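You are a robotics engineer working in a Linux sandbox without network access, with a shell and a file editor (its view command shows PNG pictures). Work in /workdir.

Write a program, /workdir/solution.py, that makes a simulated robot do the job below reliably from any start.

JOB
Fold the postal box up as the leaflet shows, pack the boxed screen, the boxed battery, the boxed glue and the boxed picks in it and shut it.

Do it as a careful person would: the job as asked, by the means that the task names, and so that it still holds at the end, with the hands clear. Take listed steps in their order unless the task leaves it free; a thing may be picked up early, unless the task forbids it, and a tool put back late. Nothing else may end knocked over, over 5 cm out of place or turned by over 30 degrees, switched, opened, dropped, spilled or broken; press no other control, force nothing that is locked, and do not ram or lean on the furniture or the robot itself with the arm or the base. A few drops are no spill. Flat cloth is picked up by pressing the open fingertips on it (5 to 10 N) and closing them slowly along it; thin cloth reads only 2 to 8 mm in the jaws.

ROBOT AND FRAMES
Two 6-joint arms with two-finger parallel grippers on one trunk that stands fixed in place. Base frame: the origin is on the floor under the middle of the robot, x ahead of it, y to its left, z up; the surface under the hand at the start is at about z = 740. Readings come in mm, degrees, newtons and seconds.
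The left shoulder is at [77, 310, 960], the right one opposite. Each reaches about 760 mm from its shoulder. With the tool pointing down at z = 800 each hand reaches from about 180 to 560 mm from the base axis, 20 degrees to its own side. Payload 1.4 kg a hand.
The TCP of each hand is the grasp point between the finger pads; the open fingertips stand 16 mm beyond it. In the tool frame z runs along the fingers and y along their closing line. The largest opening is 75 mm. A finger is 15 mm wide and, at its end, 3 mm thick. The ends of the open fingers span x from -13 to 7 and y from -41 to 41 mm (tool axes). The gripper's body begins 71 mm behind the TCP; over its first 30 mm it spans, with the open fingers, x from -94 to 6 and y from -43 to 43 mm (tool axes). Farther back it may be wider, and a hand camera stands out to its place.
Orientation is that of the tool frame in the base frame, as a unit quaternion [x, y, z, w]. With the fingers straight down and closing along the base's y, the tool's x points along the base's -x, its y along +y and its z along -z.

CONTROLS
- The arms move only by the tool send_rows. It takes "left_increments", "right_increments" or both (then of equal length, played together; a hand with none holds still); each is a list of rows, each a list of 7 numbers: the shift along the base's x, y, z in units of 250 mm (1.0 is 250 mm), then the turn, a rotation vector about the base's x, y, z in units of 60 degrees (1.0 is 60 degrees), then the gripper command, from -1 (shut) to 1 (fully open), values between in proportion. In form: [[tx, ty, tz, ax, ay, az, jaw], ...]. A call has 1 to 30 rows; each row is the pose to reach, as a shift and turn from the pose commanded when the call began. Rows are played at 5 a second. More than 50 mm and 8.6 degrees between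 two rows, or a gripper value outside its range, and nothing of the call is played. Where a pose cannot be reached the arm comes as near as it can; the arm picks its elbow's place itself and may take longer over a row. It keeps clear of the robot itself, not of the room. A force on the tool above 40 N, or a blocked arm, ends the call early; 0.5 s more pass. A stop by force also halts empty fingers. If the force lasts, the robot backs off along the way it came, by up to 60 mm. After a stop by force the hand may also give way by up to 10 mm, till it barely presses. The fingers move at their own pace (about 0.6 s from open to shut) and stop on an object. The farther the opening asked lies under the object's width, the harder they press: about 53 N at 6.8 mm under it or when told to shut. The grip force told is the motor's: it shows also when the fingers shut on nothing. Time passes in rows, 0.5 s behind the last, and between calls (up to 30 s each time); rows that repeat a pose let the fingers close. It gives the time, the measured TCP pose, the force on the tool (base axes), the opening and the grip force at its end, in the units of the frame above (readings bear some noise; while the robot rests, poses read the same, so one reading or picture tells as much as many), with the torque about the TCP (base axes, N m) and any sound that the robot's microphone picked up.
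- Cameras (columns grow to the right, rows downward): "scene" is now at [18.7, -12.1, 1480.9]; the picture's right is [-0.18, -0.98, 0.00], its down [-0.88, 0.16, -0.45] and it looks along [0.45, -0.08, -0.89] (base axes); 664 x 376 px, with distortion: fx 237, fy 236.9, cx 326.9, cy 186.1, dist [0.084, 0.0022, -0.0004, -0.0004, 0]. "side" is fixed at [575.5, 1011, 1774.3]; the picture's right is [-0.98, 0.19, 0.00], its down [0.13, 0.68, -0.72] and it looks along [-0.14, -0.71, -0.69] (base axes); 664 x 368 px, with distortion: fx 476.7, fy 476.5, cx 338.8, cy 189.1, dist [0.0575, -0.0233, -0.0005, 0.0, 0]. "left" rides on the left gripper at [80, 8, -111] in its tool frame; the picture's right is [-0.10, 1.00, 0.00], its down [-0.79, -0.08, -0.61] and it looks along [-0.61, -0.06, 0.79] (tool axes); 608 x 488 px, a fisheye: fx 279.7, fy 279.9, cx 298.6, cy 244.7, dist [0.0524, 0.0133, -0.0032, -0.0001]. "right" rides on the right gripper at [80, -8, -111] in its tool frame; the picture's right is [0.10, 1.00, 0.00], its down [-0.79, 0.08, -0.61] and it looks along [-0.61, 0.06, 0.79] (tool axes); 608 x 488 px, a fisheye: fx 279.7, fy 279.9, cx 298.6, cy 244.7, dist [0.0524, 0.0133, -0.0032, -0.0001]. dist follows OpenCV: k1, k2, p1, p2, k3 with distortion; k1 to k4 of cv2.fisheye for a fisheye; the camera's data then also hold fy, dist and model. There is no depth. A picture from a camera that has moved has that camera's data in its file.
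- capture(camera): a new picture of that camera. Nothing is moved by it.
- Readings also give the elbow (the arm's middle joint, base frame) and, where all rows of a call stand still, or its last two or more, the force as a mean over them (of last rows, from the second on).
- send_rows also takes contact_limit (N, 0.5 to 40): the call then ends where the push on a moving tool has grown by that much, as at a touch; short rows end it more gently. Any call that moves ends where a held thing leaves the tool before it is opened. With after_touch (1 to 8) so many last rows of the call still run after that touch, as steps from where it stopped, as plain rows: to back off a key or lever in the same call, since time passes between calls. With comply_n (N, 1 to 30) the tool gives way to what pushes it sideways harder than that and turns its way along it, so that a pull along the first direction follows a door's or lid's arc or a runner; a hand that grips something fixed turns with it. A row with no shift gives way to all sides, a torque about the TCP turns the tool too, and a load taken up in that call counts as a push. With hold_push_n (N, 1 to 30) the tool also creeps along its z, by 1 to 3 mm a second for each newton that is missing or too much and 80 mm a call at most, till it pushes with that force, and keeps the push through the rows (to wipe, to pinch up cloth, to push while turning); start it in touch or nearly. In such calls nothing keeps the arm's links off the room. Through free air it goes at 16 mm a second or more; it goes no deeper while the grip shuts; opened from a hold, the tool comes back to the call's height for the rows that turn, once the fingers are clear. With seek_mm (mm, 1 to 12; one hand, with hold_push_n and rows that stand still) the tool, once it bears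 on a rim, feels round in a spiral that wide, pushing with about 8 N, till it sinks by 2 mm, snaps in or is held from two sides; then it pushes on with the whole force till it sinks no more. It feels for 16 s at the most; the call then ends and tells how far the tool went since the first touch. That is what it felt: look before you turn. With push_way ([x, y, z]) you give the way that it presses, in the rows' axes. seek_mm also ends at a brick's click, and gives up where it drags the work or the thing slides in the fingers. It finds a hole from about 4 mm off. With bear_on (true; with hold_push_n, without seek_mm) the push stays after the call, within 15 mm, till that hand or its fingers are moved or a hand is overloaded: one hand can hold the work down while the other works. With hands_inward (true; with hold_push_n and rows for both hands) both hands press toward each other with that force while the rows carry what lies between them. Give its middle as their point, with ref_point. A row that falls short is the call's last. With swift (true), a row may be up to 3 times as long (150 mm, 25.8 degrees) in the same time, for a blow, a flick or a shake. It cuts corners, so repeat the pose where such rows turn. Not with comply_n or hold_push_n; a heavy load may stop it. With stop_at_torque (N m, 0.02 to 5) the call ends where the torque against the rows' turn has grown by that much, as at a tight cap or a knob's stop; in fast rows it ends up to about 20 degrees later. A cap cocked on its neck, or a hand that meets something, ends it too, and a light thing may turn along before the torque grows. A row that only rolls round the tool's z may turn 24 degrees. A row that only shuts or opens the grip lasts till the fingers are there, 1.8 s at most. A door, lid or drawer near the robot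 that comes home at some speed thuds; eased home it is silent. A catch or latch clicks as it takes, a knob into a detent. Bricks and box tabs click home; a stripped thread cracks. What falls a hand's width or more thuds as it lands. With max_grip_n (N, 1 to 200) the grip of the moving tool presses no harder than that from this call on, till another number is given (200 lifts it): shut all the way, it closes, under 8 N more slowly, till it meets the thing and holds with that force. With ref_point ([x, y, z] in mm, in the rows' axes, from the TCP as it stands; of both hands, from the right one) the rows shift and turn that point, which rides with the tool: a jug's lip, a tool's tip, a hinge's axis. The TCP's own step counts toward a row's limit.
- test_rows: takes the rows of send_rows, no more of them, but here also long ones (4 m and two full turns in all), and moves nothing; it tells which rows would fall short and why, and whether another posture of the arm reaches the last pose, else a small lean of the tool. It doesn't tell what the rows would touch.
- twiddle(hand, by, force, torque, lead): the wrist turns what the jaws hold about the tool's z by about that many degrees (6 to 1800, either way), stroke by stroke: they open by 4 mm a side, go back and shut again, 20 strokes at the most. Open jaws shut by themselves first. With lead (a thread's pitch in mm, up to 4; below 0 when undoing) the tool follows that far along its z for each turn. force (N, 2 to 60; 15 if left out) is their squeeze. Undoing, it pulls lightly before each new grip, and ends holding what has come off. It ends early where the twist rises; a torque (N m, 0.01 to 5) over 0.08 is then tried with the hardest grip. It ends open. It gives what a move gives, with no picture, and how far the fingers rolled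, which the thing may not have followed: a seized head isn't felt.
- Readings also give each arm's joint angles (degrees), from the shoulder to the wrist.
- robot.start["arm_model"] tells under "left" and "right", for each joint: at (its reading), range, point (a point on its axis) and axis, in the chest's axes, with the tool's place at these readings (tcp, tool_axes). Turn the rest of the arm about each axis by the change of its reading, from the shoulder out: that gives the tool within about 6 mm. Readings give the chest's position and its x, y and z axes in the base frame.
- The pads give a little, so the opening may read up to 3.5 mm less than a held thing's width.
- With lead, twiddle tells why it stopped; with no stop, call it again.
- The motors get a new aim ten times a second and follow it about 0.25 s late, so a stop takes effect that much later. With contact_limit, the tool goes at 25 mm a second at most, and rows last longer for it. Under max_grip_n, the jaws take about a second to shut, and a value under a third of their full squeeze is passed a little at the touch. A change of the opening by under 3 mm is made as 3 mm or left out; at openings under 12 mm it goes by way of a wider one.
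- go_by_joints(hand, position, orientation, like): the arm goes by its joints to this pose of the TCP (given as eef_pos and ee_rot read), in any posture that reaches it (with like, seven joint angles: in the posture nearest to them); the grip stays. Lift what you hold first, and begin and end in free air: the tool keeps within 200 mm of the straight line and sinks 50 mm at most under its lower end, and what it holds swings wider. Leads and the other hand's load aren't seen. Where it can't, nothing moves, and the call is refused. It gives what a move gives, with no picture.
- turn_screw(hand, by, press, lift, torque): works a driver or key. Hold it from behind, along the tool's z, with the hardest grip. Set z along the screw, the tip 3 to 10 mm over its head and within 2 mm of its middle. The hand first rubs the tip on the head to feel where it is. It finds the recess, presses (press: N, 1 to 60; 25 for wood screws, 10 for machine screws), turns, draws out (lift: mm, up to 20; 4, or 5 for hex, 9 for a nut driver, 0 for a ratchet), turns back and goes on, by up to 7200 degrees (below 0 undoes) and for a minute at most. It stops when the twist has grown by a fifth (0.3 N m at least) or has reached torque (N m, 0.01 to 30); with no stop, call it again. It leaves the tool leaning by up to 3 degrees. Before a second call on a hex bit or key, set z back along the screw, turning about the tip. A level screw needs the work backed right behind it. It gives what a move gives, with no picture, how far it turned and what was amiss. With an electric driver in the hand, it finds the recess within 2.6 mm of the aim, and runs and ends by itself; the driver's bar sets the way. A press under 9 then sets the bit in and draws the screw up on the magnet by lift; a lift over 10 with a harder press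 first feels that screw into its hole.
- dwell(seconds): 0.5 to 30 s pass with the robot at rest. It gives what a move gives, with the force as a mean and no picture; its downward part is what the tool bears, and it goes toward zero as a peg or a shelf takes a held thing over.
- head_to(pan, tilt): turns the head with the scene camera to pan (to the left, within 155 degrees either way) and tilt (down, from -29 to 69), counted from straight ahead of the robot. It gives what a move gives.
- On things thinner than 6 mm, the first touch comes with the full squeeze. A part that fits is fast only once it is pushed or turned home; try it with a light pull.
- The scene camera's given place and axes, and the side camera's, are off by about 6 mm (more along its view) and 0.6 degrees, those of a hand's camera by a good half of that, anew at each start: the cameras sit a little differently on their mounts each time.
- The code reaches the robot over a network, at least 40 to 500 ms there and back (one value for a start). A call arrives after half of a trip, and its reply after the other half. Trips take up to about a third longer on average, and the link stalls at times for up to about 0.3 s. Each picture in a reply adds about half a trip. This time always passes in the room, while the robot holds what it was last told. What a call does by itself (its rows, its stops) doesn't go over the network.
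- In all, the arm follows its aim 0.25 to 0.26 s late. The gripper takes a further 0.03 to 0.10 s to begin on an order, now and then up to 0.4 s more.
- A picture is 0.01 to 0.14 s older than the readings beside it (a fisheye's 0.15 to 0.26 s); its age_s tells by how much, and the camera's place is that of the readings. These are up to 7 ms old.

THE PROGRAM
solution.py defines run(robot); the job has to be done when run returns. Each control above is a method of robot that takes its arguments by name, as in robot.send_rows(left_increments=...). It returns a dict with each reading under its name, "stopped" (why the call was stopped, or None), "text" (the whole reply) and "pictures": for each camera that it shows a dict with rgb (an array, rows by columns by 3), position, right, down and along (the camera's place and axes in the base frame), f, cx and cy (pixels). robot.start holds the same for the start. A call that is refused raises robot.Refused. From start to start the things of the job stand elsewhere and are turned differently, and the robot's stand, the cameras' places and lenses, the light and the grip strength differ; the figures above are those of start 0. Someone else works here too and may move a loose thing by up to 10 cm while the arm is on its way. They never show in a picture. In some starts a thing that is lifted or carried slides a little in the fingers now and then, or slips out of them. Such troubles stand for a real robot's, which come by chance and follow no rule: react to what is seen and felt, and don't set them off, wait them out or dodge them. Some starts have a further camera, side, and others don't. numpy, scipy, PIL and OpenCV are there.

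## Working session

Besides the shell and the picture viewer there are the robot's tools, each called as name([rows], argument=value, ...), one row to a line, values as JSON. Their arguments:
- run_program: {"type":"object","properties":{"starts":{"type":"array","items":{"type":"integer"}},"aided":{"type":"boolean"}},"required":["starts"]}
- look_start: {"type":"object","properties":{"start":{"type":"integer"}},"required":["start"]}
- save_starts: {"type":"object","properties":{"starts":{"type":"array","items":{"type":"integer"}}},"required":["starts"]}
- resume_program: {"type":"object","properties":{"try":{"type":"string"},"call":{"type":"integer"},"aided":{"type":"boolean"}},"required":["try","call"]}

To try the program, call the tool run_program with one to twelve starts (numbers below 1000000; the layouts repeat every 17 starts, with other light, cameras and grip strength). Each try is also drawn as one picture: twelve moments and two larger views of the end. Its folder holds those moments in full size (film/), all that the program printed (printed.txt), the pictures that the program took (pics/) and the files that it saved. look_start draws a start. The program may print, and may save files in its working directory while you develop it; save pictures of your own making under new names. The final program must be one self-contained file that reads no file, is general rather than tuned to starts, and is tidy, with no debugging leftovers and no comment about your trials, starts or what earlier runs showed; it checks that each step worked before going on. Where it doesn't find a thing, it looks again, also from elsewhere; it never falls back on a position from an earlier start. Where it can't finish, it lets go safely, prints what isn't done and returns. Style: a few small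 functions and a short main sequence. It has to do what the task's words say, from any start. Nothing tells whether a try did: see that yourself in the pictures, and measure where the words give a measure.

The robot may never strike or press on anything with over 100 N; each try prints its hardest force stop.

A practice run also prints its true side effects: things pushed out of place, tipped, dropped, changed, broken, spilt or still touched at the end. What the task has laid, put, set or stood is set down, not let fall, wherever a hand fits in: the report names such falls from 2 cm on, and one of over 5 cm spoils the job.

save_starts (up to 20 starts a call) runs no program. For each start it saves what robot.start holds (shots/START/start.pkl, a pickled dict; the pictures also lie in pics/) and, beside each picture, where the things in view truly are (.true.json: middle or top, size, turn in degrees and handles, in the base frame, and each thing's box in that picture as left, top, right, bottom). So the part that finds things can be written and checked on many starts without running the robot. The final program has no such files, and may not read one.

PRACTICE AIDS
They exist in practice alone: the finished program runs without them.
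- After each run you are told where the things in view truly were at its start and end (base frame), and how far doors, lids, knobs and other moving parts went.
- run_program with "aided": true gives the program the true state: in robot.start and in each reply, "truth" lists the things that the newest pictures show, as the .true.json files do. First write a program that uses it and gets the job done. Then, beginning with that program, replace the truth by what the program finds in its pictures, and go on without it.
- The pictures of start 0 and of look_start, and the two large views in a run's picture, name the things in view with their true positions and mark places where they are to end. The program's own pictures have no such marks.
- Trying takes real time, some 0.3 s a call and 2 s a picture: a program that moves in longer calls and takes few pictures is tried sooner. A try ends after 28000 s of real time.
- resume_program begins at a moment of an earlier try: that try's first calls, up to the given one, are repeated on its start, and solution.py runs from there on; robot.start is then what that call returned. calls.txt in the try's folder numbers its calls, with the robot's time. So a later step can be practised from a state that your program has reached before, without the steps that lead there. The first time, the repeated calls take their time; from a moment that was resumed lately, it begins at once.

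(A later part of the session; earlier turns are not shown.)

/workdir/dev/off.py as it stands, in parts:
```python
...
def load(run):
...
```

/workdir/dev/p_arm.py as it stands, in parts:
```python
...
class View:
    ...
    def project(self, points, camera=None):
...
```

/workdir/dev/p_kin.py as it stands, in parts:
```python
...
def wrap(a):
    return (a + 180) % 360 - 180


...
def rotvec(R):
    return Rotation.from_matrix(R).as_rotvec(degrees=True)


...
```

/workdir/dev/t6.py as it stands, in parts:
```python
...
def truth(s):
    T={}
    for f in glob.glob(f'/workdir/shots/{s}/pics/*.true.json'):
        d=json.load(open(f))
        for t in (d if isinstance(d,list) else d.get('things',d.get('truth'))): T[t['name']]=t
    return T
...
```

```bash
cd /workdir/dev; cat p_job.py
```

```text
# ---------------------------------------------------------------- working on the box

Step = collections.namedtuple('Step', 'p R opening force at', defaults=(0.0, None, None))
SIDES = {'far ': 1, 'near ': -1}


def low_corner(R):
    """From the middle of the fingertips to their lowest corner."""
    return R[:, 0] * np.interp(R[2, 0], (-0.1, 0.1), (6, -5))


def way_at(slope):
    """The way along a panel that has risen from the lid's flat place by an angle."""
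    return vec(0, cos(slope), sin(slope))


def astride(upper, lower, on_upper=(0, 0), on_lower=(0, 0), u=-20):
    """A step with the two fingertips at given v and z, and with the forces that they press with."""
    upper, lower, on_upper, on_lower = vec(u, *upper), vec(u, *lower), vec(0, *on_upper), vec(0, *on_lower)
    span, share = upper - lower, (np.linalg.norm(on_upper) + 0.01) / (np.linalg.norm([on_upper, on_lower], axis=1).sum() + 0.02)
    R = tool(0, angle(span[2], abs(span[1])), 90 * np.sign(span[1]))
    return Step(lower + span / 2, R, np.linalg.norm(span), on_upper + on_lower, lower + share * span)


def at_rear(lean, press=0.0, push=0.0, off=0.0):
    """A step with one fingertip pressing on the lid and the other pushing on the back wall."""
    lower = vec(84 + off, 35)
    return astride(lower + 75 * vec(-cos(lean), sin(lean)), lower, (0, -press), (-push, 0))


class Job:
    """The two arms at the box: one works on the side of its front wall, the other on the side of its lid."""

    def __init__(self, rig, spot):
        self.rig, self.box = rig, Box(spot)
        self.front, self.back = rig.arms[::self.box.side]
        self.front.end, self.back.end = -1, 1

    def way(self, arm, steps):
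        """Steps in the box's frame as poses to ask for, with the give under each step's force made up for."""
        way = []
        for s in steps:
            p, R = self.box.pose(s.p, s.R)
            if s.force is not None:
                p, R = arm.pressing(p, R, self.box.axes @ s.force, None if s.at is None else self.box.at(s.at))
            way.append((p, R, s.opening))
        return way

    def go(self, arm, *steps, **options):
        self.rig.follow({arm: self.way(arm, steps)}, **options)

    def together(self, *pairs, **options):
        """Both hands through pairs of steps, the front hand's first."""
        self.rig.follow({arm: self.way(arm, steps) for arm, steps in zip((self.front, self.back), zip(*pairs))}, **options)

    def tip(self, arm):
        return self.box.local(arm.pose[0])

    def travel(self, arm, to, height=110, **options):
        self.rig.travel(arm, self.way(arm, [to])[0], height, **options)

    @property
    def headroom(self):
        return max(110, self.box.on('flap', (0, 324, 0))[2] + 30)

    def clear(self, arm):
        height = self.headroom if arm is self.back else 110
        self.travel(arm, Step(vec(0, 280 * arm.end, max(height, 150)), tool(0, 10)), height, exact=False)
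        self.rig.anchor(arm)

    def hold(self, arm, u, v, force=25, z=CARD, lean=35):
        """Press the box onto the table, leaning away from the other hand."""
        p, R = vec(u, v, z), tool(0, lean, -90 * arm.end)
        self.travel(arm, Step(p + 20 * Z, R))
        self.go(arm, Step(p, R), Step(p, R, 0, force * (0.2 * Y * (z > CARD) - Z)), step=8, rest=1)
        arm.held = Step(p, R)

    def release(self, arm):
        self.go(arm, arm.held, arm.held._replace(p=arm.held.p + 20 * Z), step=8)
        self.clear(arm)

    def look(self, arm, v=None, across=False, **ranges):
        """Find the box anew from above, and the angles of the named creases within their ranges."""
        v = 60 * arm.end if v is None else v
        where = (vec(0, v - 20 * arm.end, 175), tool(-90 * arm.end)) if across else (vec(10, v, 175), tool(0))
        self.travel(arm, Step(*where), exact=False, rest=2)
        self.see(arm, **ranges)

    def see(self, arm, **ranges):
        view, box = self.rig.look(arm), self.box
        box = register(view, box)[0]
        for name, (low, high) in ranges.items():
            box.angles[name] = measure(view, box, name, low, high)[0]
        loose = [name for name in PANELS if box.angles[name] or name in ranges]
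        box, share = register(view, box, loose, (5, 3, 3))
        self.box = self.box.changed((box.origin - self.box.origin) * [1, 1, 0], Z * (box.turn - self.box.turn), box.angles)
        report(self, view, box, share)
        return view

    def pinch_up(self, arm, pivot, out, reach, R, rolls):
        """Raise a flat panel: one finger stands at pivot, the other grips the panel's edge, and the hand rolls."""
        def step(roll, span, opening, force=None):
            T = rot(np.cross(out, Z) * roll)
            return Step(pivot + T @ (out * span / 2 - low_corner(R)), T @ R, opening, force, pivot + out * span * 0.35 * (roll < 0))

        span, flat = reach + 5, -3
        landed = step(flat, span, span)
        self.travel(arm, landed._replace(p=landed.p + 35 * Z))
        for roll, grip in rolls:
            self.go(arm, landed, step(flat, span, span, -22 * Z), step=8)
            note(self, arm, f'landed')
            self.go(arm, step(flat, span, 0, -22 * Z), rest=5, max_grip_n=grip)
            note(self, arm, f'closed')
            width = arm.width
            pivot = pivot + out * ((self.tip(arm) - step(flat, width, 0).p) @ out)
            self.go(arm, *[step(a, width, width - 8, -24 * Z) for a in (0, roll / 2, roll)], step=8)
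            note(self, arm, f'roll {roll} w {width:.1f}')
            span, flat = width + 6, -1
            self.go(arm, *[step(a, span, span, -12 * Z) for a in (roll, roll, roll / 2, 0)], step=8)
            landed = step(flat, span, span)
        self.go(arm, landed, landed._replace(p=landed.p + 35 * Z), step=8)

    def push_over(self, arm, name, at, length, R, last):
        """Fold a panel past upright with the inner face of one open finger; at is a point of its crease."""
        out = PANELS[name][1]
        R = rot(np.cross(out, Z) * -8) @ R

        def step(a, pushing=True, off=0):
            along, up = out * cos(a) + Z * sin(a), Z * cos(a) - out * sin(a)
            p = at + (Z - up) * CARD / 2 + out * off + (along * (length - 11) if a > 90 else along * length - Z * 11)
            p[2] = max(p[2], 1.5)
            force = up * np.interp(a, (60, 100), (4.2, 5.3)) - along * np.interp(a, (45, 70), (5, 0))
            force = force - Z * np.interp(a, (135, 144, 160) if 'side' in name else (165, 172, 185), (0, 8, 18))
            middle = p - low_corner(R) - R[:, 1] * np.sign(R[:, 1] @ out) * 37.5
            return Step(middle, R, 75, force if pushing else None, p)

        first = self.box.angles[name]
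        self.travel(arm, step(first, False, 8), 70)
        self.go(arm, step(first, False), *map(step, np.r_[np.arange(first, last, 4), last]), step=8, rest=2)
        note(self, arm, 'pushed')
        back = [step(a, False) for a in np.linspace(last, last / 2 - 10, 6)]
        self.go(arm, *back, back[-1]._replace(p=back[-1].p + 50 * Z), step=12)

    def raise_side(self, which):
        arm, name, out = self.front, which + 'side', SIDES[which] * X
        R, last = tool(90, 19 + 9 * out[0], 90), 153
        self.pinch_up(arm, out * 89.3 + vec(0, -45, CARD), out, 60.7, R, ((19, 14), (33, 10)))
        self.look(arm, across=True, **{name: (0, 40)})
        for _ in range(3):
            self.clear(arm)
            self.hold(self.back, -15 - 25 * out[0], 55)
            self.push_over(arm, name, out * 101.3 - 35 * Y, 48.7, R, last)
            self.release(self.back)
            self.box.angles.update({name: 86, which + 'front ear': -22, which + 'back ear': -22})
            self.look(arm, across=True, **{name: (60, 104), which + 'front ear': (-50, 5), which + 'back ear': (-50, 5)})
            if self.box.angles[name] > 83:
                break
            last += min(88 - self.box.angles[name], 8)

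    def fold_tuck(self, name, at, R, last):
        """Fold a wing or the flap of the lid, which lies on the table."""
        arm, out = self.back, PANELS[name][1]
        self.pinch_up(arm, at - 13 * out + CARD * Z, out, 54, R, ((19, 14), (33, 10)))
        self.look(arm, 240, 'wing' in name, **{name: (0, 40)})
        self.clear(arm)
        self.hold(self.front, -30, 155)
        self.push_over(arm, name, at, 41, R, last)
        self.clear(arm)
        self.release(self.front)
        self.box.angles[name] = 0.55 * last
        self.look(arm, 240, 'wing' in name, **{name: (0.55 * last - 26, 0.55 * last + 26)})

    def turn_ear(self, arm, side, ear):
        """Take an ear by its faces from above and turn it inward, well past its place."""
        name, wall, s = side + ear, side + 'side', SIDES[side]

        def step(a, opening, turned=None, upright=89):
            p = self.box.changed(angles={name: a, wall: upright}).on(name, (s * 125, arm.end * (PANELS[name][2] + 46), 1.5))
            return Step(p, tool(arm.end * s * ((a if turned is None else turned) - 90)), opening)

        first = self.box.angles[name]
        start = next(a for a in np.arange(max(first, -15), 120) if arm.margin(*self.box.pose(*step(a, 0)[:2])) > 3)
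        turned = next(a for a in np.arange(start, 120) if arm.margin(*self.box.pose(*step(first, 0, a)[:2])) > 3)
        self.travel(arm, step(first, 60, turned, self.box.angles[wall]), 80)
        self.go(arm, step(start - 5, 14, start), step=6)
        self.go(arm, step(start - 5, 0, start), rest=2, max_grip_n=15)
        note(self, arm, 'gripped')
        for part in ((start, 90), (90, 160)):
            self.go(arm, *[step(a, 0) for a in np.linspace(*part, 8)], step=10, rest=2)
            note(self, arm, f'turned {part[1]}')
        back = step(88, 24)
        self.go(arm, *[step(a, 0) for a in np.linspace(160, 95, 6)], back, back, back._replace(p=back.p + 50 * Z))

    def fold_ears(self, arm, other, which):
        self.clear(arm)
        self.hold(other, -15, 60 * other.end)
        for side in SIDES:
            self.turn_ear(arm, side, which)
            self.box.angles[side + which] = 85
        self.clear(arm)
        self.release(other)
        self.look(arm, **{side + which: (0, 120) for side in SIDES})

    def roll_front(self, u=-15):
        """Raise the front wall and fold its top and the inner wall over with one finger while the other backs it."""
        arm = self.front

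        def step(front, over, under, force, squeeze=0):
            top = np.interp(over, (15, 60, 100, 130), (5, 35, 68, 84))
            reach = np.interp(over, (130, 150), (15, 24))
            p = self.box.changed(angles=dict(front=front, top=top, inner=over - top)).on('inner', (u, -136 - reach, -under))
            lean = np.interp(over, (100, 130, 165), (45, 30, 0))
            R, opening = tool(0, lean, 90), 45 if over < 70 else (p[1] + 82.8) / cos(lean) + np.interp(over, (70, 130, 150), (14, 3, 0))
            return Step(p - R[:, 1] * opening / 2, R, opening - squeeze, force)

        first = self.box.angles['front']
        start = step(first, 5, 14, None)
        self.travel(arm, start._replace(p=start.p - 40 * Y), 70)
        raising = [step(a, 16, np.interp(a, (45, 70), (6, 2)), 4 * vec(0, sin(a + 16), cos(a + 16))) for a in np.linspace(first, 90, 8)]
        self.go(arm, start, *raising, step=10, rest=2)
        note(self, arm, 'raised')
        for total in ((25, 35, 45, 55, 60, 70, 80), (90, 100, 110, 120), (125, 130, 135, 140, 150)):
            down = [step(90, a, np.interp(a, (40, 90), (2, 0)),
                         vec(0, np.interp(a, (25, 50, 80, 130, 150), (7, 5, 1, 2, 3)), -np.interp(a, (25, 60, 100, 130, 150), (5, 10, 14, 12, 5)))) for a in total]
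            self.go(arm, *down, step=6, rest=2, max_grip_n=20)
            note(self, arm, f'down {total[-1]}')
        self.go(arm, Step(vec(u, -68.5, 10), tool(0), 29, vec(0, 3, -4)), step=4)
        clicks = self.rig.clicks
        for grip, push in ((30, 14), (42, 20), (50, 26)):
            self.go(arm, Step(vec(u, -76, 12), tool(0), 0, vec(0, 3, 3)), step=3, rest=6, max_grip_n=grip)
            note(self, arm, f'squeezed {grip}')
            self.go(arm, *[Step(vec(u, -77, 10), tool(0), 0, vec(0, pull, -push)) for pull in (3, -6, 10, 0)], step=4, max_grip_n=push)
            note(self, arm, 'pushed')
            if self.rig.clicks >= clicks + 2:
                break
        free = Step(vec(u, -77, 12), tool(0), 30)
        self.go(arm, free._replace(opening=0), free, free, free._replace(p=vec(u, -77, 70)), step=10)
        note(self, arm, 'opened')
        ridge = Step(vec(u, -75.5, 51), tool(0))
        self.go(arm, ridge._replace(p=ridge.p + 15 * Z), rest=4, max_grip_n=40)
        self.go(arm, ridge, ridge._replace(force=-25 * Z), step=5, rest=2)
        note(self, arm, 'ridge')
        self.go(arm, ridge, ridge._replace(p=ridge.p + 15 * Z), step=5)
        note(self, arm, 'off')

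    def scoop(self, arm, panel, edge, crease, bends, last, u=-20):
        """Slide one open finger under a raised edge and lift it until the wall at the floor stands at an angle."""
        R, inward = tool(0, 50, -90 * arm.end), -arm.end * Y
        up, opening = R[:, 1] * np.sign(R[2, 1]), 75 if panel == 'lid' else 60

        def step(a, gap=0.0, bends=bends):
            bent = self.box.changed(angles={crease: a, **bends})
            slope = a + sum(bends.values())
            p = bent.on(panel, (u, edge - 12 * arm.end, -np.interp(slope, (10, 40), (6, 0)) - gap))
            arc = unit(p - vec(u, 81.3 * arm.end, 0))
            force = np.cross(arc, X) * arm.end * -0.27 / np.linalg.norm(p[1:] - [81.3 * arm.end, 0]) * 1000
            force = force - arc * np.interp(slope, (30, 60), (1.5, 0))
            return Step(vec(p[0], p[1], max(p[2], 1.2)) + up * opening / 2, R, opening, None if gap else force)

        first = self.box.angles[crease]
        under = step(first, 14, {name: self.box.angles[name] for name in bends})
        start = under._replace(p=under.p - 26 * inward)
        self.travel(arm, start._replace(p=start.p + 15 * Z), 130)
        self.go(arm, start, under._replace(force=1.5 * inward - Z), step=5, rest=1)
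        note(self, arm, 'under')
        for part in ((first - 5, 25), (25, 50), (50, last)):
            self.go(arm, *map(step, np.linspace(*part, 8)), step=10, rest=2)
            note(self, arm, f'lifted {part[1]}')
        back = [step(a, 3) for a in np.linspace(last, 35, 6)]
        self.go(arm, *back, back[-1]._replace(p=back[-1].p - 50 * inward), step=15)

    def lay_back(self):
        """Press the raised lid back onto the table."""
        def step(a, gap=0.0, force=None):
            p = self.box.changed(angles=dict(back=a, lid=0)).on('lid', (-20, 180, CARD + gap))
            return Step(p, tool(0, 10), 0, force)

        first = self.box.angles['back']
        self.travel(self.back, step(first, 25), 210)
        down = [step(a, 0, 2.5 * vec(0, sin(a), -cos(a))) for a in np.linspace(first, 0, 8)]
        self.go(self.back, *down, step(0, 0, -12 * Z), step=10, rest=3)
        note(self, self.back, 'flat')
        self.go(self.back, step(0), step(10), step(20, 20), step=10)
        note(self, self.back, 'let go')

    def lift_front(self):
        arm = self.front
        self.pinch_up(arm, vec(0, -121, CARD), -Y, 61.5, tool(0, 20, 0), ((30, 14), (36, 10)))
        self.look(arm, top=(0, 40))

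    def lid_step(self, slope, finger, gap=0.0, u=-20):
        """The lower (1) or upper (-1) open finger behind the lid at a slope. Past upright it slides toward the crease."""
        back = min(max(slope - 17, slope / 2), 90)
        R, reach = tool(0, np.interp(slope, (110, 140), (50, 32)), -90), np.interp(slope, (112, 138), (140, 65))
        p = self.box.changed(angles=dict(back=back, lid=slope - back)).on('lid', (u, 130 + reach, -np.interp(slope, (10, 40), (6, 0)) - gap))
        drag = np.interp(slope, (30, 60, 90, 115), (1, 0, 0, 0.8))
        force = (way_at(slope + 90) - drag * way_at(slope)) * 260 / (reach + np.interp(slope, (95, 110), (49, 0)))
        return Step(vec(p[0], p[1], max(p[2], 1.2)) + R[:, 1] * np.sign(R[2, 1]) * finger * 37.5, R, 75, None if gap else force, p)

    def fold_front(self):
        self.lift_front()
        self.clear(self.front)
        self.hold(self.back, -25, 15)
        self.scoop(self.front, 'inner', -182.5, 'front', dict(top=14, inner=6), 88)
        self.box.angles['front'] = 49
        self.roll_front()
        self.clear(self.front)
        self.release(self.back)
        self.box.angles.update({'front': 90, 'top': 94, 'inner': 85})
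        self.box.angles.update({side + part: 90 for side in SIDES for part in ('side', 'front ear')})
        self.look(self.front)
        self.clear(self.front)

    def raise_back(self):
        arm = self.back
        self.pinch_up(arm, vec(0, 274, CARD), Y, 50, tool(0, 20, 0), ((19, 14), (33, 10)))
        self.look(arm, 240, flap=(0, 40))
        self.clear(arm)
        self.hold(self.front, -25, 10, 15, lean=30)
        self.scoop(arm, 'flap', 324, 'back', dict(lid=14, flap=self.box.angles['flap']), 91)
        note(self, arm, 'up')
        self.box.angles['back'] = 47
        self.lay_back()
        self.box.angles['back'] = 4
        self.clear(arm)
        self.release(self.front)
        self.look(arm, 200, back=(0, 30), flap=(0, 40))

    def lift_lid(self):
        arm = self.back
        self.clear(arm)
        self.hold(self.front, -25, 10, 15, lean=30)
        under = self.lid_step(7, 1, 12)
        start = under._replace(p=under.p + 36 * Y)
        self.travel(arm, start._replace(p=start.p + 15 * Z), 130)
        self.go(arm, start, under, step=5, rest=1)
        self.go(arm, *[self.lid_step(s, 1) for s in np.linspace(5, 110, 15)], step=10, rest=2)
        note(self, arm, 'lid up')
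        back = [self.lid_step(s, 1, 3) for s in np.linspace(110, 42, 8)]
        self.go(arm, *back, back[-1]._replace(p=back[-1].p + vec(0, 50, 20)), step=15)
        self.box.angles.update(back=41, lid=7)
        self.clear(arm)
        self.release(self.front)
        self.look(self.front, 0, back=(30, 60), lid=(-4, 16))
        self.clear(self.front)

    def lower_lid(self):
        """Push the lid over till it is a third open, and stay on it with the other finger behind the back wall."""
        self.hold(self.front, -15, -66, 15, 48, 50)
        first = self.box.angles['back'] + self.box.angles['lid']
        start = self.lid_step(first, -1, 25)
        self.travel(self.back, start._replace(p=start.p + 30 * Y), 200)
        self.go(self.back, start, *[self.lid_step(s, -1) for s in np.linspace(first, 140, 24)], step=10, rest=2)
        self.go(self.back, at_rear(45, 4.5, 2), at_rear(45, 4.5), step=5, rest=2)
        held, away = self.front.held, vec(-20, -135, 80)
        self.go(self.front, held, held._replace(p=held.p + vec(0, -15, 12)), held._replace(p=away), Step(away + 70 * Z, held.R, 50), step=12, rest=2)
        self.box.angles.update(back=90, lid=55)
        self.see(self.front, lid=(40, 70))

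    def tuck_flap(self):
        """One finger bends the flap in and draws it down behind the inner wall; the other keeps it at its distance."""
        v, z = self.box.on('flap', (0, 307, 0))[1:]
        self.go(self.front, *[astride((v + dv, z + dz), (v + dv - 22, z + dz - 60)) for dv, dz in ((-45, 25), (0, 15), (0, 0))], step=10, rest=2)
        self.together((astride((-69, 110), (-91, 50), (1.5, -1.5)), at_rear(44, 1.5, 1.5)),
                      (astride((-65, 100), (-88, 40), (2.5, -1)), at_rear(42, 1.5, 2.5)),
                      (astride((-59.5, 95), (-82.8, 37), (3.5, -1), (3, 0)), at_rear(38, 1.5, 6)),
                      (astride((-60.5, 84), (-82.8, 34), (3.5, -1), (3, -1)), at_rear(33, 1.5, 6)),
                      (astride((-62.5, 70), (-82.8, 31), (3.5, -1), (3, -1)), at_rear(28, 2, 6)),
                      (astride((-65.5, 54), (-82.8, 28), (3.5, -2), (3, -1)), at_rear(22, 3, 6)), step=7, rest=2)
        note(self, self.front, 'tucked')
        free = astride((-85, 58), (-100, 32))
        self.together((free, at_rear(16, 6)), step=4, rest=2)
        top = at_rear(12, off=5)
        self.go(self.back, at_rear(10, 12, off=5), step=4, rest=4)
        self.together((free._replace(p=free.p - 20 * Y), top), (free._replace(p=free.p + vec(0, -50, 70)), top._replace(p=top.p + 70 * Z)), step=10)

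    def shut(self):
        self.lower_lid()
        self.tuck_flap()
        self.box.angles.update(back=88, lid=94, flap=85)
        self.clear(self.back)
        self.look(self.front, -40, lid=(70, 98))
        self.clear(self.front)
```

```bash
cd /workdir/dev; for s in 16 14 5 9; do W=200 ./lg 051_start$s; done; cat vw.py off.py t6.py
```

```text
051_start16
[37] checkpoint room
[39] scan screen miss 1.0 [528.4 371.6 740.   11.4] | [515.0, 375.0, 749.0] 12.0 t0
[39] scan battery miss inf None | [722.0, 469.0, 749.0] 30.0 t0
[39] scan glue miss inf None | [470.0, -289.0, 750.0] -49.0 t0
[39] scan picks miss inf None | [595.0, -281.0, 748.0] 21.0 t0
[41] scan battery miss 2.8 [739.3 461.2 740.   29.9] | [722.0, 469.0, 749.0] 30.0 t0
[41] scan glue miss inf None | [470.0, -289.0, 750.0] -49.0 t0
[41] scan picks miss inf None | [595.0, -281.0, 748.0] 21.0 t0
[43] scan glue miss 1.5 [ 475.1 -288.5  740.   131. ] | [470.0, -289.0, 750.0] -49.0 t0
[43] scan picks miss 3.5 [ 599.8 -281.9  740.    19. ] | [595.0, -281.0, 748.0] 21.0 t0
[45] scan picks miss 1.4 [ 598.2 -281.5  740.    20.7] | [595.0, -281.0, 748.0] 21.0 t0
[47] close glue miss 0.6 [ 473.2 -291.1  740.   130.5] | [470.0, -289.0, 750.0] -49.0 t0
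[50] grip glue w 23.2 err [0.7 0.1 0.1]
[53] put glue w 23.2 err [ 0.3 -0.6 -0. ] [0.3 0.2 3.5]
[56] close glue miss 0.6 [ 481.4 -318.8  740.    -0.7] | [478.0, -316.0, 750.0] 0.0 t0
[58] close screen miss 0.5 [528.8 373.  740.   11. ] | [515.0, 375.0, 749.0] 12.0 t0
[61] grip screen w 57.8 err [ 0.8  0.4 -0.2]
[64] put screen w 57.8 err [-0.8  0.4  0.2] [-0.6 -1.   0.9]
[67] close screen miss 0.4 [494.  473.3 740.  180.6] | [478.0, 474.0, 749.0] 1.0 t0
[69] close picks miss 0.9 [ 599.8 -284.7  740.    19.9] | [595.0, -281.0, 748.0] 21.0 t0
[71] close battery miss 3.1 [742.4 462.8 740.   35. ] | [722.0, 469.0, 749.0] 30.0 t0
[73] close battery miss 2.9 [741.4 464.2 740.   34.9] | [722.0, 469.0, 749.0] 30.0 t0
[75] close battery miss 2.9 [743.6 465.1 740.   34.8] | [722.0, 469.0, 749.0] 30.0 t0
[77] close battery miss 3.0 [742.5 464.8 740.   35.1] | [722.0, 469.0, 749.0] 30.0 t0
  File "solution.py", line 1555, in main
    stage()
  File "solution.py", line 1538, in <lambda>
    stages = [('room', lambda: packer.make_room(blanks)),
                               ~~~~~~~~~~~~~~~~^^^^^^^^
  File "solution.py", line 1312, in make_room
    spot = self.locate(arm, item)
  File "solution.py", line 1243, in locate
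    raise Halt(f'the boxed {item.name} is not seen clearly')
<run_path>.Halt: the boxed battery is not seen clearly
051_start14
   [1] TIGHT hands 174 platform 170 joints 6
   [20] TIGHT hands 558 platform 170 joints 6
   [37] TIGHT hands 558 platform 170 joints 6
[37] checkpoint room
[39] scan screen miss 0.8 [440.6 271.7 740.   21.2] | [443.0, 267.0, 749.0] 20.0 t0
[39] scan battery miss 2.0 [579.8 445.  740.  141.9] | [579.0, 438.0, 749.0] -39.0 t0
[39] scan glue miss inf None | [401.0, -437.0, 750.0] 13.0 t0
[39] scan picks miss inf None | [285.0, -359.0, 748.0] 88.0 t0
[41] scan glue miss 0.8 [ 400.4 -432.8  740.    13.8] | [401.0, -437.0, 750.0] 13.0 t0
[41] scan picks miss 1.0 [ 283.  -355.9  740.    85.2] | [285.0, -359.0, 748.0] 88.0 t0
[43] close picks miss 0.5 [ 282.3 -353.8  740.    87.7] | [285.0, -359.0, 748.0] 88.0 t0
[46] grip picks w 43.9 err [ 0.3 -0.1  0.4]
[49] put picks w 43.9 err [ 0.2 -0.3 -0.1] [-0.6  0.8  0.3]
[52] close picks miss 0.5 [ 450.9 -351.5  740.   179. ] | [453.0, -355.0, 748.0] -1.0 t0
[54] close glue miss 0.5 [ 400.  -432.6  740.    13.3] | [401.0, -437.0, 750.0] 13.0 t0
[56] close screen miss 0.6 [440.6 271.7 740.   20.3] | [443.0, 267.0, 749.0] 20.0 t0
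[59] grip screen w 57.8 err [ 0.5 -0.3  0.3]
[62] put screen w 57.8 err [-0.2 -0.9  0.6] [0.9 0.5 4.5]
[65] close screen miss 0.4 [433.  471.3 740.  180.6] | [436.0, 465.0, 749.0] 0.0 t0
[67] close battery miss 1.4 [579.1 444.3 740.  140.9] | [579.0, 438.0, 749.0] -39.0 t0
  File "solution.py", line 1555, in main
    stage()
  File "solution.py", line 1538, in <lambda>
    stages = [('room', lambda: packer.make_room(blanks)),
                               ~~~~~~~~~~~~~~~~^^^^^^^^
  File "solution.py", line 1316, in make_room
    goal = self.free_spot(arm, item, blanks)
  File "solution.py", line 1290, in free_spot
    raise Halt(f'there is no room for the boxed {item.name}')
<run_path>.Halt: there is no room for the boxed battery
051_start5
   [1] TIGHT hands 248 platform 171 joints 6
   [20] TIGHT hands 559 platform 170 joints 6
   [37] TIGHT hands 560 platform 170 joints 6
[37] checkpoint room
[39] scan screen miss 0.6 [428.1 409.6 740.  163.9] | [415.0, 417.0, 749.0] -14.0 t0
[39] scan battery miss 2.8 [601.  388.7 740.   95.8] | [586.0, 399.0, 749.0] -84.0 t0
[39] scan glue miss inf None | [600.0, -415.0, 750.0] -23.0 t0
[39] scan picks miss inf None | [363.0, -335.0, 748.0] -30.0 t0
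[41] scan glue miss 1.0 [ 596.  -422.8  740.   155.1] | [600.0, -415.0, 750.0] -23.0 t0
[41] scan picks miss 0.8 [ 362.3 -339.9  740.   147.9] | [363.0, -335.0, 748.0] -30.0 t0
[43] close picks miss 0.5 [ 361.2 -339.2  740.   148.4] | [363.0, -335.0, 748.0] -30.0 t0
[46] grip picks w 43.9 err [-0.8  1.7  0.3]
[49] put picks w 43.9 err [-1.7  0.  -0.4] [-1.  -0.3  1.7]
[52] close picks miss 0.5 [ 359.9 -471.1  740.   178.6] | [364.0, -466.0, 748.0] 1.0 t0
[54] close screen miss 0.4 [429.1 411.4 740.  164.6] | [415.0, 417.0, 749.0] -14.0 t0
[56] close glue miss 0.5 [ 596.6 -423.1  740.   155.4] | [600.0, -415.0, 750.0] -23.0 t0
[59] grip glue w 23.0 err [0.6 0.5 1.2]
[62] put glue w 23.0 err [-1.9  0.3  1.2] [ 0.2 -0.1  4.1]
[65] close glue miss 0.6 [ 497.4 -454.   740.     0.6] | [498.0, -447.0, 750.0] 1.0 t0
[67] close battery miss 1.8 [549.9 380.8 740.   96.1] | [586.0, 399.0, 749.0] -84.0 t0
[69] close battery miss 1.7 [614.2 392.9 740.   96.2] | [586.0, 399.0, 749.0] -84.0 t0
[71] close battery miss 1.3 [655.1 398.4 740.   95.6] | [586.0, 399.0, 749.0] -84.0 t0
[73] close battery miss 2.9 [564.9 383.3 740.   94.4] | [586.0, 399.0, 749.0] -84.0 t0
  File "solution.py", line 1555, in main
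    stage()
  File "solution.py", line 1538, in <lambda>
    stages = [('room', lambda: packer.make_room(blanks)),
                               ~~~~~~~~~~~~~~~~^^^^^^^^
  File "solution.py", line 1312, in make_room
    spot = self.locate(arm, item)
  File "solution.py", line 1243, in locate
    raise Halt(f'the boxed {item.name} is not seen clearly')
<run_path>.Halt: the boxed battery is not seen clearly
051_start9
   [1] TIGHT hands 479 platform 169 joints 6
   [20] TIGHT hands 564 platform 170 joints 6
   [37] TIGHT hands 565 platform 170 joints 6
[37] checkpoint room
[39] scan screen miss 8.5 [638.6 445.7 740.    1.2] | [655.0, 452.0, 749.0] 1.0 t0
[39] scan battery miss inf None | [692.0, 341.0, 749.0] 58.0 t0
[39] scan glue miss inf None | [408.0, -342.0, 750.0] -86.0 t0
[39] scan picks miss inf None | [537.0, -264.0, 748.0] -67.0 t0
[41] scan screen miss 0.7 [659.5 443.9 740.   -0.5] | [655.0, 452.0, 749.0] 1.0 t0
[41] scan battery miss 3.3 [697.4 332.7 740.   59.5] | [692.0, 341.0, 749.0] 58.0 t0
[41] scan glue miss inf None | [408.0, -342.0, 750.0] -86.0 t0
[41] scan picks miss inf None | [537.0, -264.0, 748.0] -67.0 t0
[43] scan battery miss 3.5 [700.4 332.  740.   59.1] | [692.0, 341.0, 749.0] 58.0 t0
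[43] scan glue miss inf None | [408.0, -342.0, 750.0] -86.0 t0
[43] scan picks miss inf None | [537.0, -264.0, 748.0] -67.0 t0
[45] scan battery miss inf None | [692.0, 341.0, 749.0] 58.0 t0
[45] scan glue miss inf None | [408.0, -342.0, 750.0] -86.0 t0
[45] scan picks miss inf None | [537.0, -264.0, 748.0] -67.0 t0
[47] scan battery miss 2.5 [698.9 336.9 740.   62.8] | [692.0, 341.0, 749.0] 58.0 t0
[47] scan glue miss inf None | [408.0, -342.0, 750.0] -86.0 t0
[47] scan picks miss inf None | [537.0, -264.0, 748.0] -67.0 t0
[49] scan glue miss 1.1 [ 407.6 -347.   740.    94.4] | [408.0, -342.0, 750.0] -86.0 t0
[49] scan picks miss 1.8 [ 538.9 -269.   740.   114.3] | [537.0, -264.0, 748.0] -67.0 t0
[51] close glue miss 0.5 [ 407.9 -346.   740.    93.7] | [408.0, -342.0, 750.0] -86.0 t0
[53] close picks miss 0.7 [ 538.  -270.2  740.   113.1] | [537.0, -264.0, 748.0] -67.0 t0
[56] grip picks w 44.0 err [-0.   0.5  1.1]
[59] put picks w 44.0 err [1.3 0.2 0.6] [1.1 0.4 3.4]
[62] close picks miss 0.6 [ 495.7 -320.1  740.   180.5] | [496.0, -314.0, 748.0] 0.0 t0
[64] close screen miss 0.7 [660.2 443.8 740.    0.3] | [655.0, 452.0, 749.0] 1.0 t0
  File "solution.py", line 1555, in main
    stage()
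  File "solution.py", line 1538, in <lambda>
    stages = [('room', lambda: packer.make_room(blanks)),
                               ~~~~~~~~~~~~~~~~^^^^^^^^
  File "solution.py", line 1314, in make_room
    self.draw_near(arm, item)
  File "solution.py", line 1304, in draw_near
    slide(self.rig, {arm: (np.linspace(spot[:3], goal, 12) + item.size[2] * Z, tool(arm.bearing(goal)))}, 6)
  File "solution.py", line 1178, in slide
    drawn = [arm.pressing(*pose, press * (pull - Z)) for pose, pull in zip(poses, pulls)]
             ~~~~~~~~~~~~^^^^^^^^^^^^^^^^^^^^^^^^^^^
  File "solution.py", line 198, in pressing
    q = self.chain.inverse(*self.motor_pose(p, R))
                            ~~~~~~~~~~~~~~~^^^^^^
  File "solution.py", line 192, in motor_pose
    raise Halt(f'the {self.hand} hand cannot reach {np.round(p)}')
<run_path>.Halt: the left hand cannot reach [645. 441. 761.]
#!/usr/bin/env python3
"""vw.py run cols scale [crop x0,y0,x1,y1|-] n1 n2 ... : pictures by call number (ranges a-b)"""
import sys, pickle, cv2, numpy as np, os, glob
run = sys.argv[1]
if run == '.': run = os.path.basename(max(glob.glob('/workdir/runs/*'), key=os.path.getmtime))
cols, sc, crop = int(sys.argv[2]), float(sys.argv[3]), sys.argv[4]
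V = pickle.load(open(f'/workdir/runs/{run}/views.pkl', 'rb')); ims = []
for a in sys.argv[5:]:
    only = None
    if a[0] in 'slr': only, a = a[0], a[1:]
    lo, hi = (list(map(int, a.split('-'))) * 2)[:2]
    for e in V:
        if lo <= e['n'] <= hi and (not only or (e['hand'] or 's')[0] == only):
            im = cv2.imdecode(np.frombuffer(e['png'], np.uint8), 1)[:, :, ::-1]
            if crop != '-': x0, y0, x1, y1 = map(int, crop.split(',')); im = im[y0:y1, x0:x1]
            s = sc
            if crop == '-' and not e['hand']: im = im[40:290, 180:490]; s = sc * 1.95
            im = cv2.resize(np.ascontiguousarray(im), None, fx=s, fy=s, interpolation=cv2.INTER_CUBIC if s > 1 else cv2.INTER_AREA)
            cv2.putText(im, f"{e['n']} {e['hand'] or ''}", (4, 16), 0, 0.55, (0, 0, 255), 2); ims.append(im)
H = max(i.shape[0] for i in ims); W = max(i.shape[1] for i in ims)
m = np.zeros((H*((len(ims)+cols-1)//cols), W*cols, 3), np.uint8)
for k, i in enumerate(ims): m[(k//cols)*H:(k//cols)*H+i.shape[0], (k%cols)*W:(k%cols)*W+i.shape[1]] = i
cv2.imwrite('/tmp/a.png', m); print(len(ims), m.shape)
from lib import *
import lib
def load(run):
    s = int(run.split('start')[1].split('_')[0]) % 17
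    st = pickle.load(open(f'/workdir/shots/{s}/start.pkl', 'rb'))
    class R: start = st
    rig = Rig(R); out = []
    for e in pickle.load(open(f'/workdir/runs/{run}/views.pkl', 'rb')):
        if e['read']: rig.take(e['read'])
        rig.left.errors, rig.right.errors, rig.scene_errors = [np.r_[x, np.zeros(5)] if len(x) == 16 else x for x in e['errors']]
        pic = dict(e['data'], rgb=cv2.imdecode(np.frombuffer(e['png'], np.uint8), 1))
        v = View(pic, rig, getattr(rig, e['hand']) if e['hand'] else None); v.n = e['n']; v.truth = e['truth']
        out.append(v)
    return rig, out
def tile(ims, cols, path='/tmp/a.png'):
    H = max(i.shape[0] for i in ims); W = max(i.shape[1] for i in ims)
    m = np.zeros((H*((len(ims)+cols-1)//cols), W*cols, 3), np.uint8)
    for k, i in enumerate(ims): m[(k//cols)*H:(k//cols)*H+i.shape[0], (k%cols)*W:(k%cols)*W+i.shape[1]] = i
    cv2.imwrite(path, m[:, :, ::-1])
def overlay(v, box, sc=1.0):
    im = cv2.resize(np.ascontiguousarray(v.rgb), None, fx=sc, fy=sc, interpolation=cv2.INTER_CUBIC)
    P = box.placed(box.edges(v.place))[0]
    for u in v.project(P): cv2.circle(im, tuple(np.round(((u + .5) * sc - .5) * 16).astype(int).tolist()), 14, (255, 0, 0), -1, cv2.LINE_AA, 4)
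    cv2.putText(im, str(v.n), (4, 16), 0, 0.55, (255, 0, 0), 2)
    return im
from off import *
import json,glob
def truth(s):
    T={}
    for f in glob.glob(f'/workdir/shots/{s}/pics/*.true.json'):
        d=json.load(open(f))
        for t in (d if isinstance(d,list) else d.get('things',d.get('truth'))): T[t['name']]=t
    return T
if __name__=='__main__':
  out={}
  for s in range(17):
    st = pickle.load(open(f'/workdir/shots/{s}/start.pkl','rb'))
    class R: start = st
    rig=Rig(R); v=View(st['pictures']['scene'],rig,None); T=truth(s)
    def col(t,k=0.7,dx=0):
        g=np.stack(np.meshgrid(np.linspace(-.5,.5,15)*t['size'][0]*k,np.linspace(-.5,.5,15)*t['size'][1]*k,[0]),-1).reshape(15,15,3)
        P=g@rot(Z*t['yaw']).T+t['centre']+Z*t['size'][2]/2+X*dx
        return v.sample(v.rgb,P).reshape(-1,3).astype(float)+1
    w=np.percentile(col(T['postal box']),80,axis=0)
    for n in ('screen','battery','glue','picks'):
        c=np.median(col(T['boxed '+n]),0); out.setdefault(n,[]).append(np.log(c/w))
    c=np.percentile(col(T['boxed screen'],dx=110),70,axis=0); out.setdefault('wood',[]).append(np.log(c/w))
    out.setdefault('white',[]).append(np.log(w/200))
  np.set_printoptions(precision=2)
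  for n,a in out.items():
    a=np.array(a); print(n); print(' r-g',a[:,0]-a[:,1]); print(' b-g',a[:,2]-a[:,1]); print(' g',a[:,1])
```

```bash
cd /workdir/dev; python3 vw.py 051_start5 3 0.8 - 39 67 69 71 73 54 && cp /tmp/a.png /tmp/b.png; python3 vw.py 051_start16 3 0.8 - 39 41 71 73 58 69; python3 - <<'E'
from t6 import *
for s in range(17):
    T=truth(s)
    print(s, ' '.join(f"{n[:3]} {T['boxed '+n]['centre'][0]:.0f},{T['boxed '+n]['centre'][1]:.0f},{wrap(2*(T['boxed '+n]['yaw']+90))/2:.0f}" for n in ('screen','battery','glue','picks')), '| box', T['postal box']['centre'][:2], T['postal box']['yaw'])
print([ (n,t['centre'],t['size']) for n,t in truth(5).items() if 'now' not in t])
E
```

```text
6 (780, 1458, 3)
6 (780, 1458, 3)
0 scr 412,383,85 bat 551,289,-7 glu 295,-407,-56 pic 566,-443,13 | box [357.0, -19.0] 159.0
1 scr 429,342,-83 bat 588,369,-83 glu 526,-457,-83 pic 300,-359,77 | box [433.0, 34.0] 155.0
2 scr 305,399,-46 bat 478,397,48 glu 504,-370,-30 pic 299,-331,-3 | box [372.0, 58.0] -169.0
3 scr 368,476,-18 bat 463,255,-11 glu 468,-470,4 pic 319,-384,-43 | box [392.0, 3.0] -178.0
4 scr 383,589,-39 bat 559,423,-19 glu 348,-207,82 pic 528,-240,-45 | box [442.0, 70.0] 1.0
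5 scr 415,417,-14 bat 586,399,-84 glu 600,-415,-23 pic 363,-335,-30 | box [404.0, 89.0] 147.0
6 scr 341,384,-81 bat 573,420,-64 glu 325,-366,22 pic 583,-312,36 | box [397.0, -106.0] 23.0
7 scr 311,444,-49 bat 504,445,-68 glu 333,-360,89 pic 406,-428,30 | box [439.0, 46.0] -12.0
8 scr 303,285,51 bat 633,222,-9 glu 445,-384,-5 pic 565,-393,-79 | box [386.0, 2.0] -158.0
9 scr 655,452,1 bat 692,341,58 glu 408,-342,-86 pic 537,-264,-67 | box [461.0, 23.0] -1.0
10 scr 529,331,-4 bat 707,414,-9 glu 364,-331,64 pic 590,-307,-16 | box [482.0, 70.0] 164.0
11 scr 380,339,-25 bat 609,298,38 glu 354,-412,-33 pic 437,-308,-44 | box [404.0, -71.0] -24.0
12 scr 345,428,-51 bat 476,326,-81 glu 322,-499,61 pic 293,-303,31 | box [336.0, -44.0] 9.0
13 scr 508,310,-24 bat 505,430,-63 glu 364,-390,67 pic 544,-405,89 | box [371.0, -100.0] -4.0
14 scr 443,267,20 bat 579,438,-39 glu 401,-437,13 pic 285,-359,88 | box [385.0, -125.0] 20.0
15 scr 448,527,51 bat 600,364,63 glu 408,-443,-31 pic 564,-243,-13 | box [455.0, -5.0] 16.0
16 scr 515,375,12 bat 722,469,30 glu 470,-289,-49 pic 595,-281,21 | box [445.0, -3.0] -20.0Traceback (most recent call last):
  File "<stdin>", line 5, in <module>
KeyError: 'centre'
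```

View /tmp/b.png

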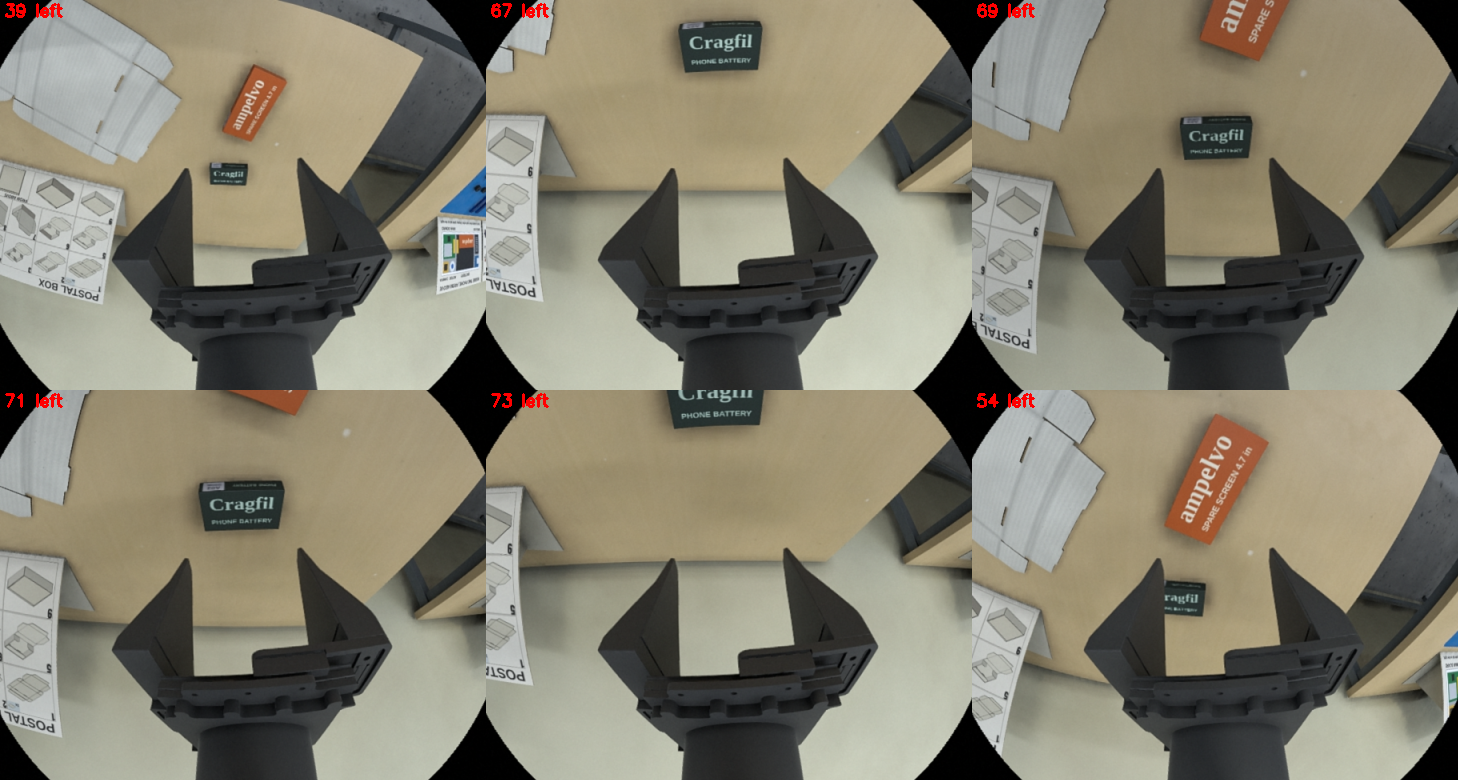

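```bash
cd /workdir/dev; python3 - <<'E'
from off import *
rig,V=load('051_start5')
for v in V:
    if v.n>=37 and v.arm:
        p0,R0=v.motors
        print(v.n, v.arm.hand, 'cam in tool', R0.T@(v.given[0]-p0), rotvec(R0.T@v.given[1]), 'age', v.data.get('age_s'), 'q', v.joints, p0)
E
sed -n 60,75p /workdir/runs/051_start5/calls.txt | cut -c1-200
```

```text
39 left cam in tool [  80.6    8.2 -109.9] [-28.4 -31.3  91.8] age 0.175 q [-14.1   8.4  89.4  76.   91.5   1.1] [ 341.9  374.2 1003.7]
41 right cam in tool [  80.5   -8.9 -110.5] [-30.6 -27.7  81.1] age 0.171 q [-13.5  20.   74.1  79.4  88.7  -4.3] [ 393.2 -379.6 1007. ]
43 right cam in tool [  80.8   -9.  -110.8] [-30.5 -27.7  81.1] age 0.164 q [-7.1 24.8 97.4 55.6 88.5 -4.3] [ 393.3 -340.   878.2]
52 right cam in tool [  80.1   -8.9 -110.7] [-30.4 -27.7  81.1] age 0.182 q [-29.2  33.1  84.   60.3  88.9  -4.8] [ 388.6 -483.9  880.8]
54 left cam in tool [  80.5    7.9 -109.8] [-28.4 -31.4  91.7] age 0.168 q [-16.7  47.6  61.2  76.5  91.6   1. ] [442.4 419.  880.6]
56 right cam in tool [  80.7   -9.5 -110.6] [-30.6 -27.6  81.1] age 0.19 q [-12.5  54.   46.5  56.4  88.4  -4.2] [ 587.1 -414.7  891.6]
65 right cam in tool [  80.5   -8.8 -110.7] [-30.6 -27.7  81.1] age 0.191 q [-19.4  59.9  34.9  78.1  88.2  -4.9] [ 516.8 -459.6  887.4]
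67 left cam in tool [  80.2    7.5 -109.5] [-28.6 -31.4  91.7] age 0.164 q [-9.6 64.1 30.1 71.7 91.7  0.9] [574.2 391.4 873.5]
69 left cam in tool [  80.7    8.  -110. ] [-28.4 -31.4  91.7] age 0.166 q [-9.8 63.4 30.5 79.2 91.6  1. ] [542.  387.1 877.4]
71 left cam in tool [  81.1    8.2 -110.4] [-28.3 -31.3  91.8] age 0.167 q [-9.7 56.5 45.5 59.  91.8  1. ] [580.9 393.2 872.4]
73 left cam in tool [  80.3    7.9 -110.7] [-28.4 -31.3  91.8] age 0.182 q [-9.8 67.  27.3 64.4 91.7  1. ] [609.2 399.3 864.8]
60 116.9 s send_rows
61 117.8 s send_rows
62 119.9 s send_rows
63 122.7 s send_rows
64 125.2 s send_rows
65 125.3 s capture
66 128.0 s send_rows
67 128.2 s capture
68 130.1 s send_rows
69 130.2 s capture
70 132.3 s send_rows
71 132.5 s capture
72 134.3 s send_rows
73 134.5 s capture
```

```bash
cd /workdir/dev; python3 - <<'E'
from off import *
rig,V=load('051_start5')
ims=[]
for v in V:
    if v.n>=37 and v.arm is rig.left:
        t=[t for t in v.truth if t['name']=='boxed battery'][0]
        c=np.array(t['centre'])+Z*9
        print(v.n, 'proj',v.project(c), 'given', v.project(c,v.given), t.get('box'), v.place, v.given[0], v.axes[:,2]*100, v.given[1][:,2]*100)
print(t)
print(rig.left.errors)
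E
grep -n -A2 '^blank' /workdir/runs/051_start*/log.txt | cut -c1-260
```

```text
39 proj [293.4 217.3] given [283.7 247.2] None [ 253.   352.8 1105.1] [ 251.7  355.4 1104.4] [ 75.3  12.3 -64.7] [ 67.7  14.2 -72.2]
54 proj [263.8 258.1] given [252.7 286.4] None [377.3 398.7 995.5] [374.3 402.  997.6] [ 60.5  11.7 -78.7] [ 51.9  12.8 -84.5]
67 proj [314.6 105.8] given [299.7 137.5] None [473.6 371.1 962.3] [470.4 377.  960.1] [ 83.7   7.7 -54.1] [ 78.   10.5 -61.7]
69 proj [316.1 154.7] given [302.2 185. ] None [452.5 369.1 977.5] [449.3 374.7 977. ] [ 76.3   6.6 -64.3] [ 69.5   9.2 -71.3]
71 proj [312.3  89.2] given [297.2 121.7] None [472.1 371.4 953.6] [469.1 377.3 950.3] [ 87.8   8.6 -47.2] [ 82.7  11.7 -55. ]
73 proj [308.9  53.1] given [292.7  86.5] None [498.  376.7 942.4] [495.  382.8 938.7] [ 89.5   9.  -43.7] [ 84.8  12.1 -51.6]
{'name': 'boxed battery', 'centre': [586.0, 399.0, 749.0], 'size': [52.0, 82.0, 18.0], 'yaw': -174.0, 'tilt': 0, 'foot_top_z': [740.0, 758.0]}
[  0.7  -0.5  -0.1  -5.2  -1.8  -0.5   0.1   0.    0.4   0.6  -0.8  -3.5  -6.9  -0.4  -0.1   0.1 -10.2   1.4   1.    0.2  -0.7]
/workdir/runs/051_start14/log.txt:4:blank 0.93 [ 390.3 -112.5   19.7] [ 381.7 -122.    19.6] 17 [0.2 0.7 0.6 0.5 1.  1.1 0.7 0.6 0.4 0.4 0.6 0.7 0.9 0.7 0.6 0.5 0.4] [3. 1.] [ 2. -4.]
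/workdir/runs/051_start14/log.txt-5-[37] checkpoint room
/workdir/runs/051_start14/log.txt-6-[39] scan screen miss 0.8 [440.6 271.7 740.   21.2] | [443.0, 267.0, 749.0] 20.0 t0
--
/workdir/runs/051_start16/log.txt:1:blank 0.96 [444.8  -5.8 -20.2] [452.8  -7.7 -20.7] 17 [0.2 0.4 0.5 0.6 1.1 1.  0.8 0.5 0.7 0.3 0.6 1.  0.8 1.1 0.8 0.7 0.7] [-2.  2.] [-6.  4.]
/workdir/runs/051_start16/log.txt-2-[37] checkpoint room
/workdir/runs/051_start16/log.txt-3-[39] scan screen miss 1.0 [528.4 371.6 740.   11.4] | [515.0, 375.0, 749.0] 12.0 t0
--
/workdir/runs/051_start5/log.txt:4:blank 0.92 [401.5  87.  147.1] [410.2  81.4 146.1] 17 [0.2 0.4 0.6 0.7 0.8 0.6 0.6 0.7 0.4 0.5 0.5 0.8 0.8 1.1 0.6 0.5 0.4] [-3. -0.] [-1. -2.]
/workdir/runs/051_start5/log.txt-5-[37] checkpoint room
/workdir/runs/051_start5/log.txt-6-[39] scan screen miss 0.6 [428.1 409.6 740.  163.9] | [415.0, 417.0, 749.0] -14.0 t0
--
/workdir/runs/051_start9/log.txt:4:blank 0.95 [463.1  13.5  -0.3] [464.1  16.   -1.2] 17 [0.2 0.5 0.5 0.6 1.  0.9 0.9 0.4 0.7 0.4 0.6 1.4 1.  1.1 0.6 0.6 0.5] [-2.  0.] [-8.  4.]
/workdir/runs/051_start9/log.txt-5-[37] checkpoint room
/workdir/runs/051_start9/log.txt-6-[39] scan screen miss 8.5 [638.6 445.7 740.    1.2] | [655.0, 452.0, 749.0] 1.0 t0
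```

```bash
cd /workdir/dev; cat > /workdir/solution.py <<'E'
import numpy as np, cv2
def run(robot):
    print({k: v for k, v in robot.start.items() if k.startswith('left') or k == 'text'})
    for k in range(6):
        r = robot.capture(camera='left'); p = r['pictures']['left']
        g = p['rgb'][:200, 200:420].mean(2) < 60
        v, u = np.nonzero(g[:185])
        print(k, r.get('t'), p['position'], p['along'], p['age_s'], u.mean() + 200, v.mean(), r.get('left_joint angles'))
        if k in (1, 3):
            r = robot.dwell(seconds=1.0); print(r['left_joint angles'], r['left_eef_pos'])
E
```

```text
(no output)
```

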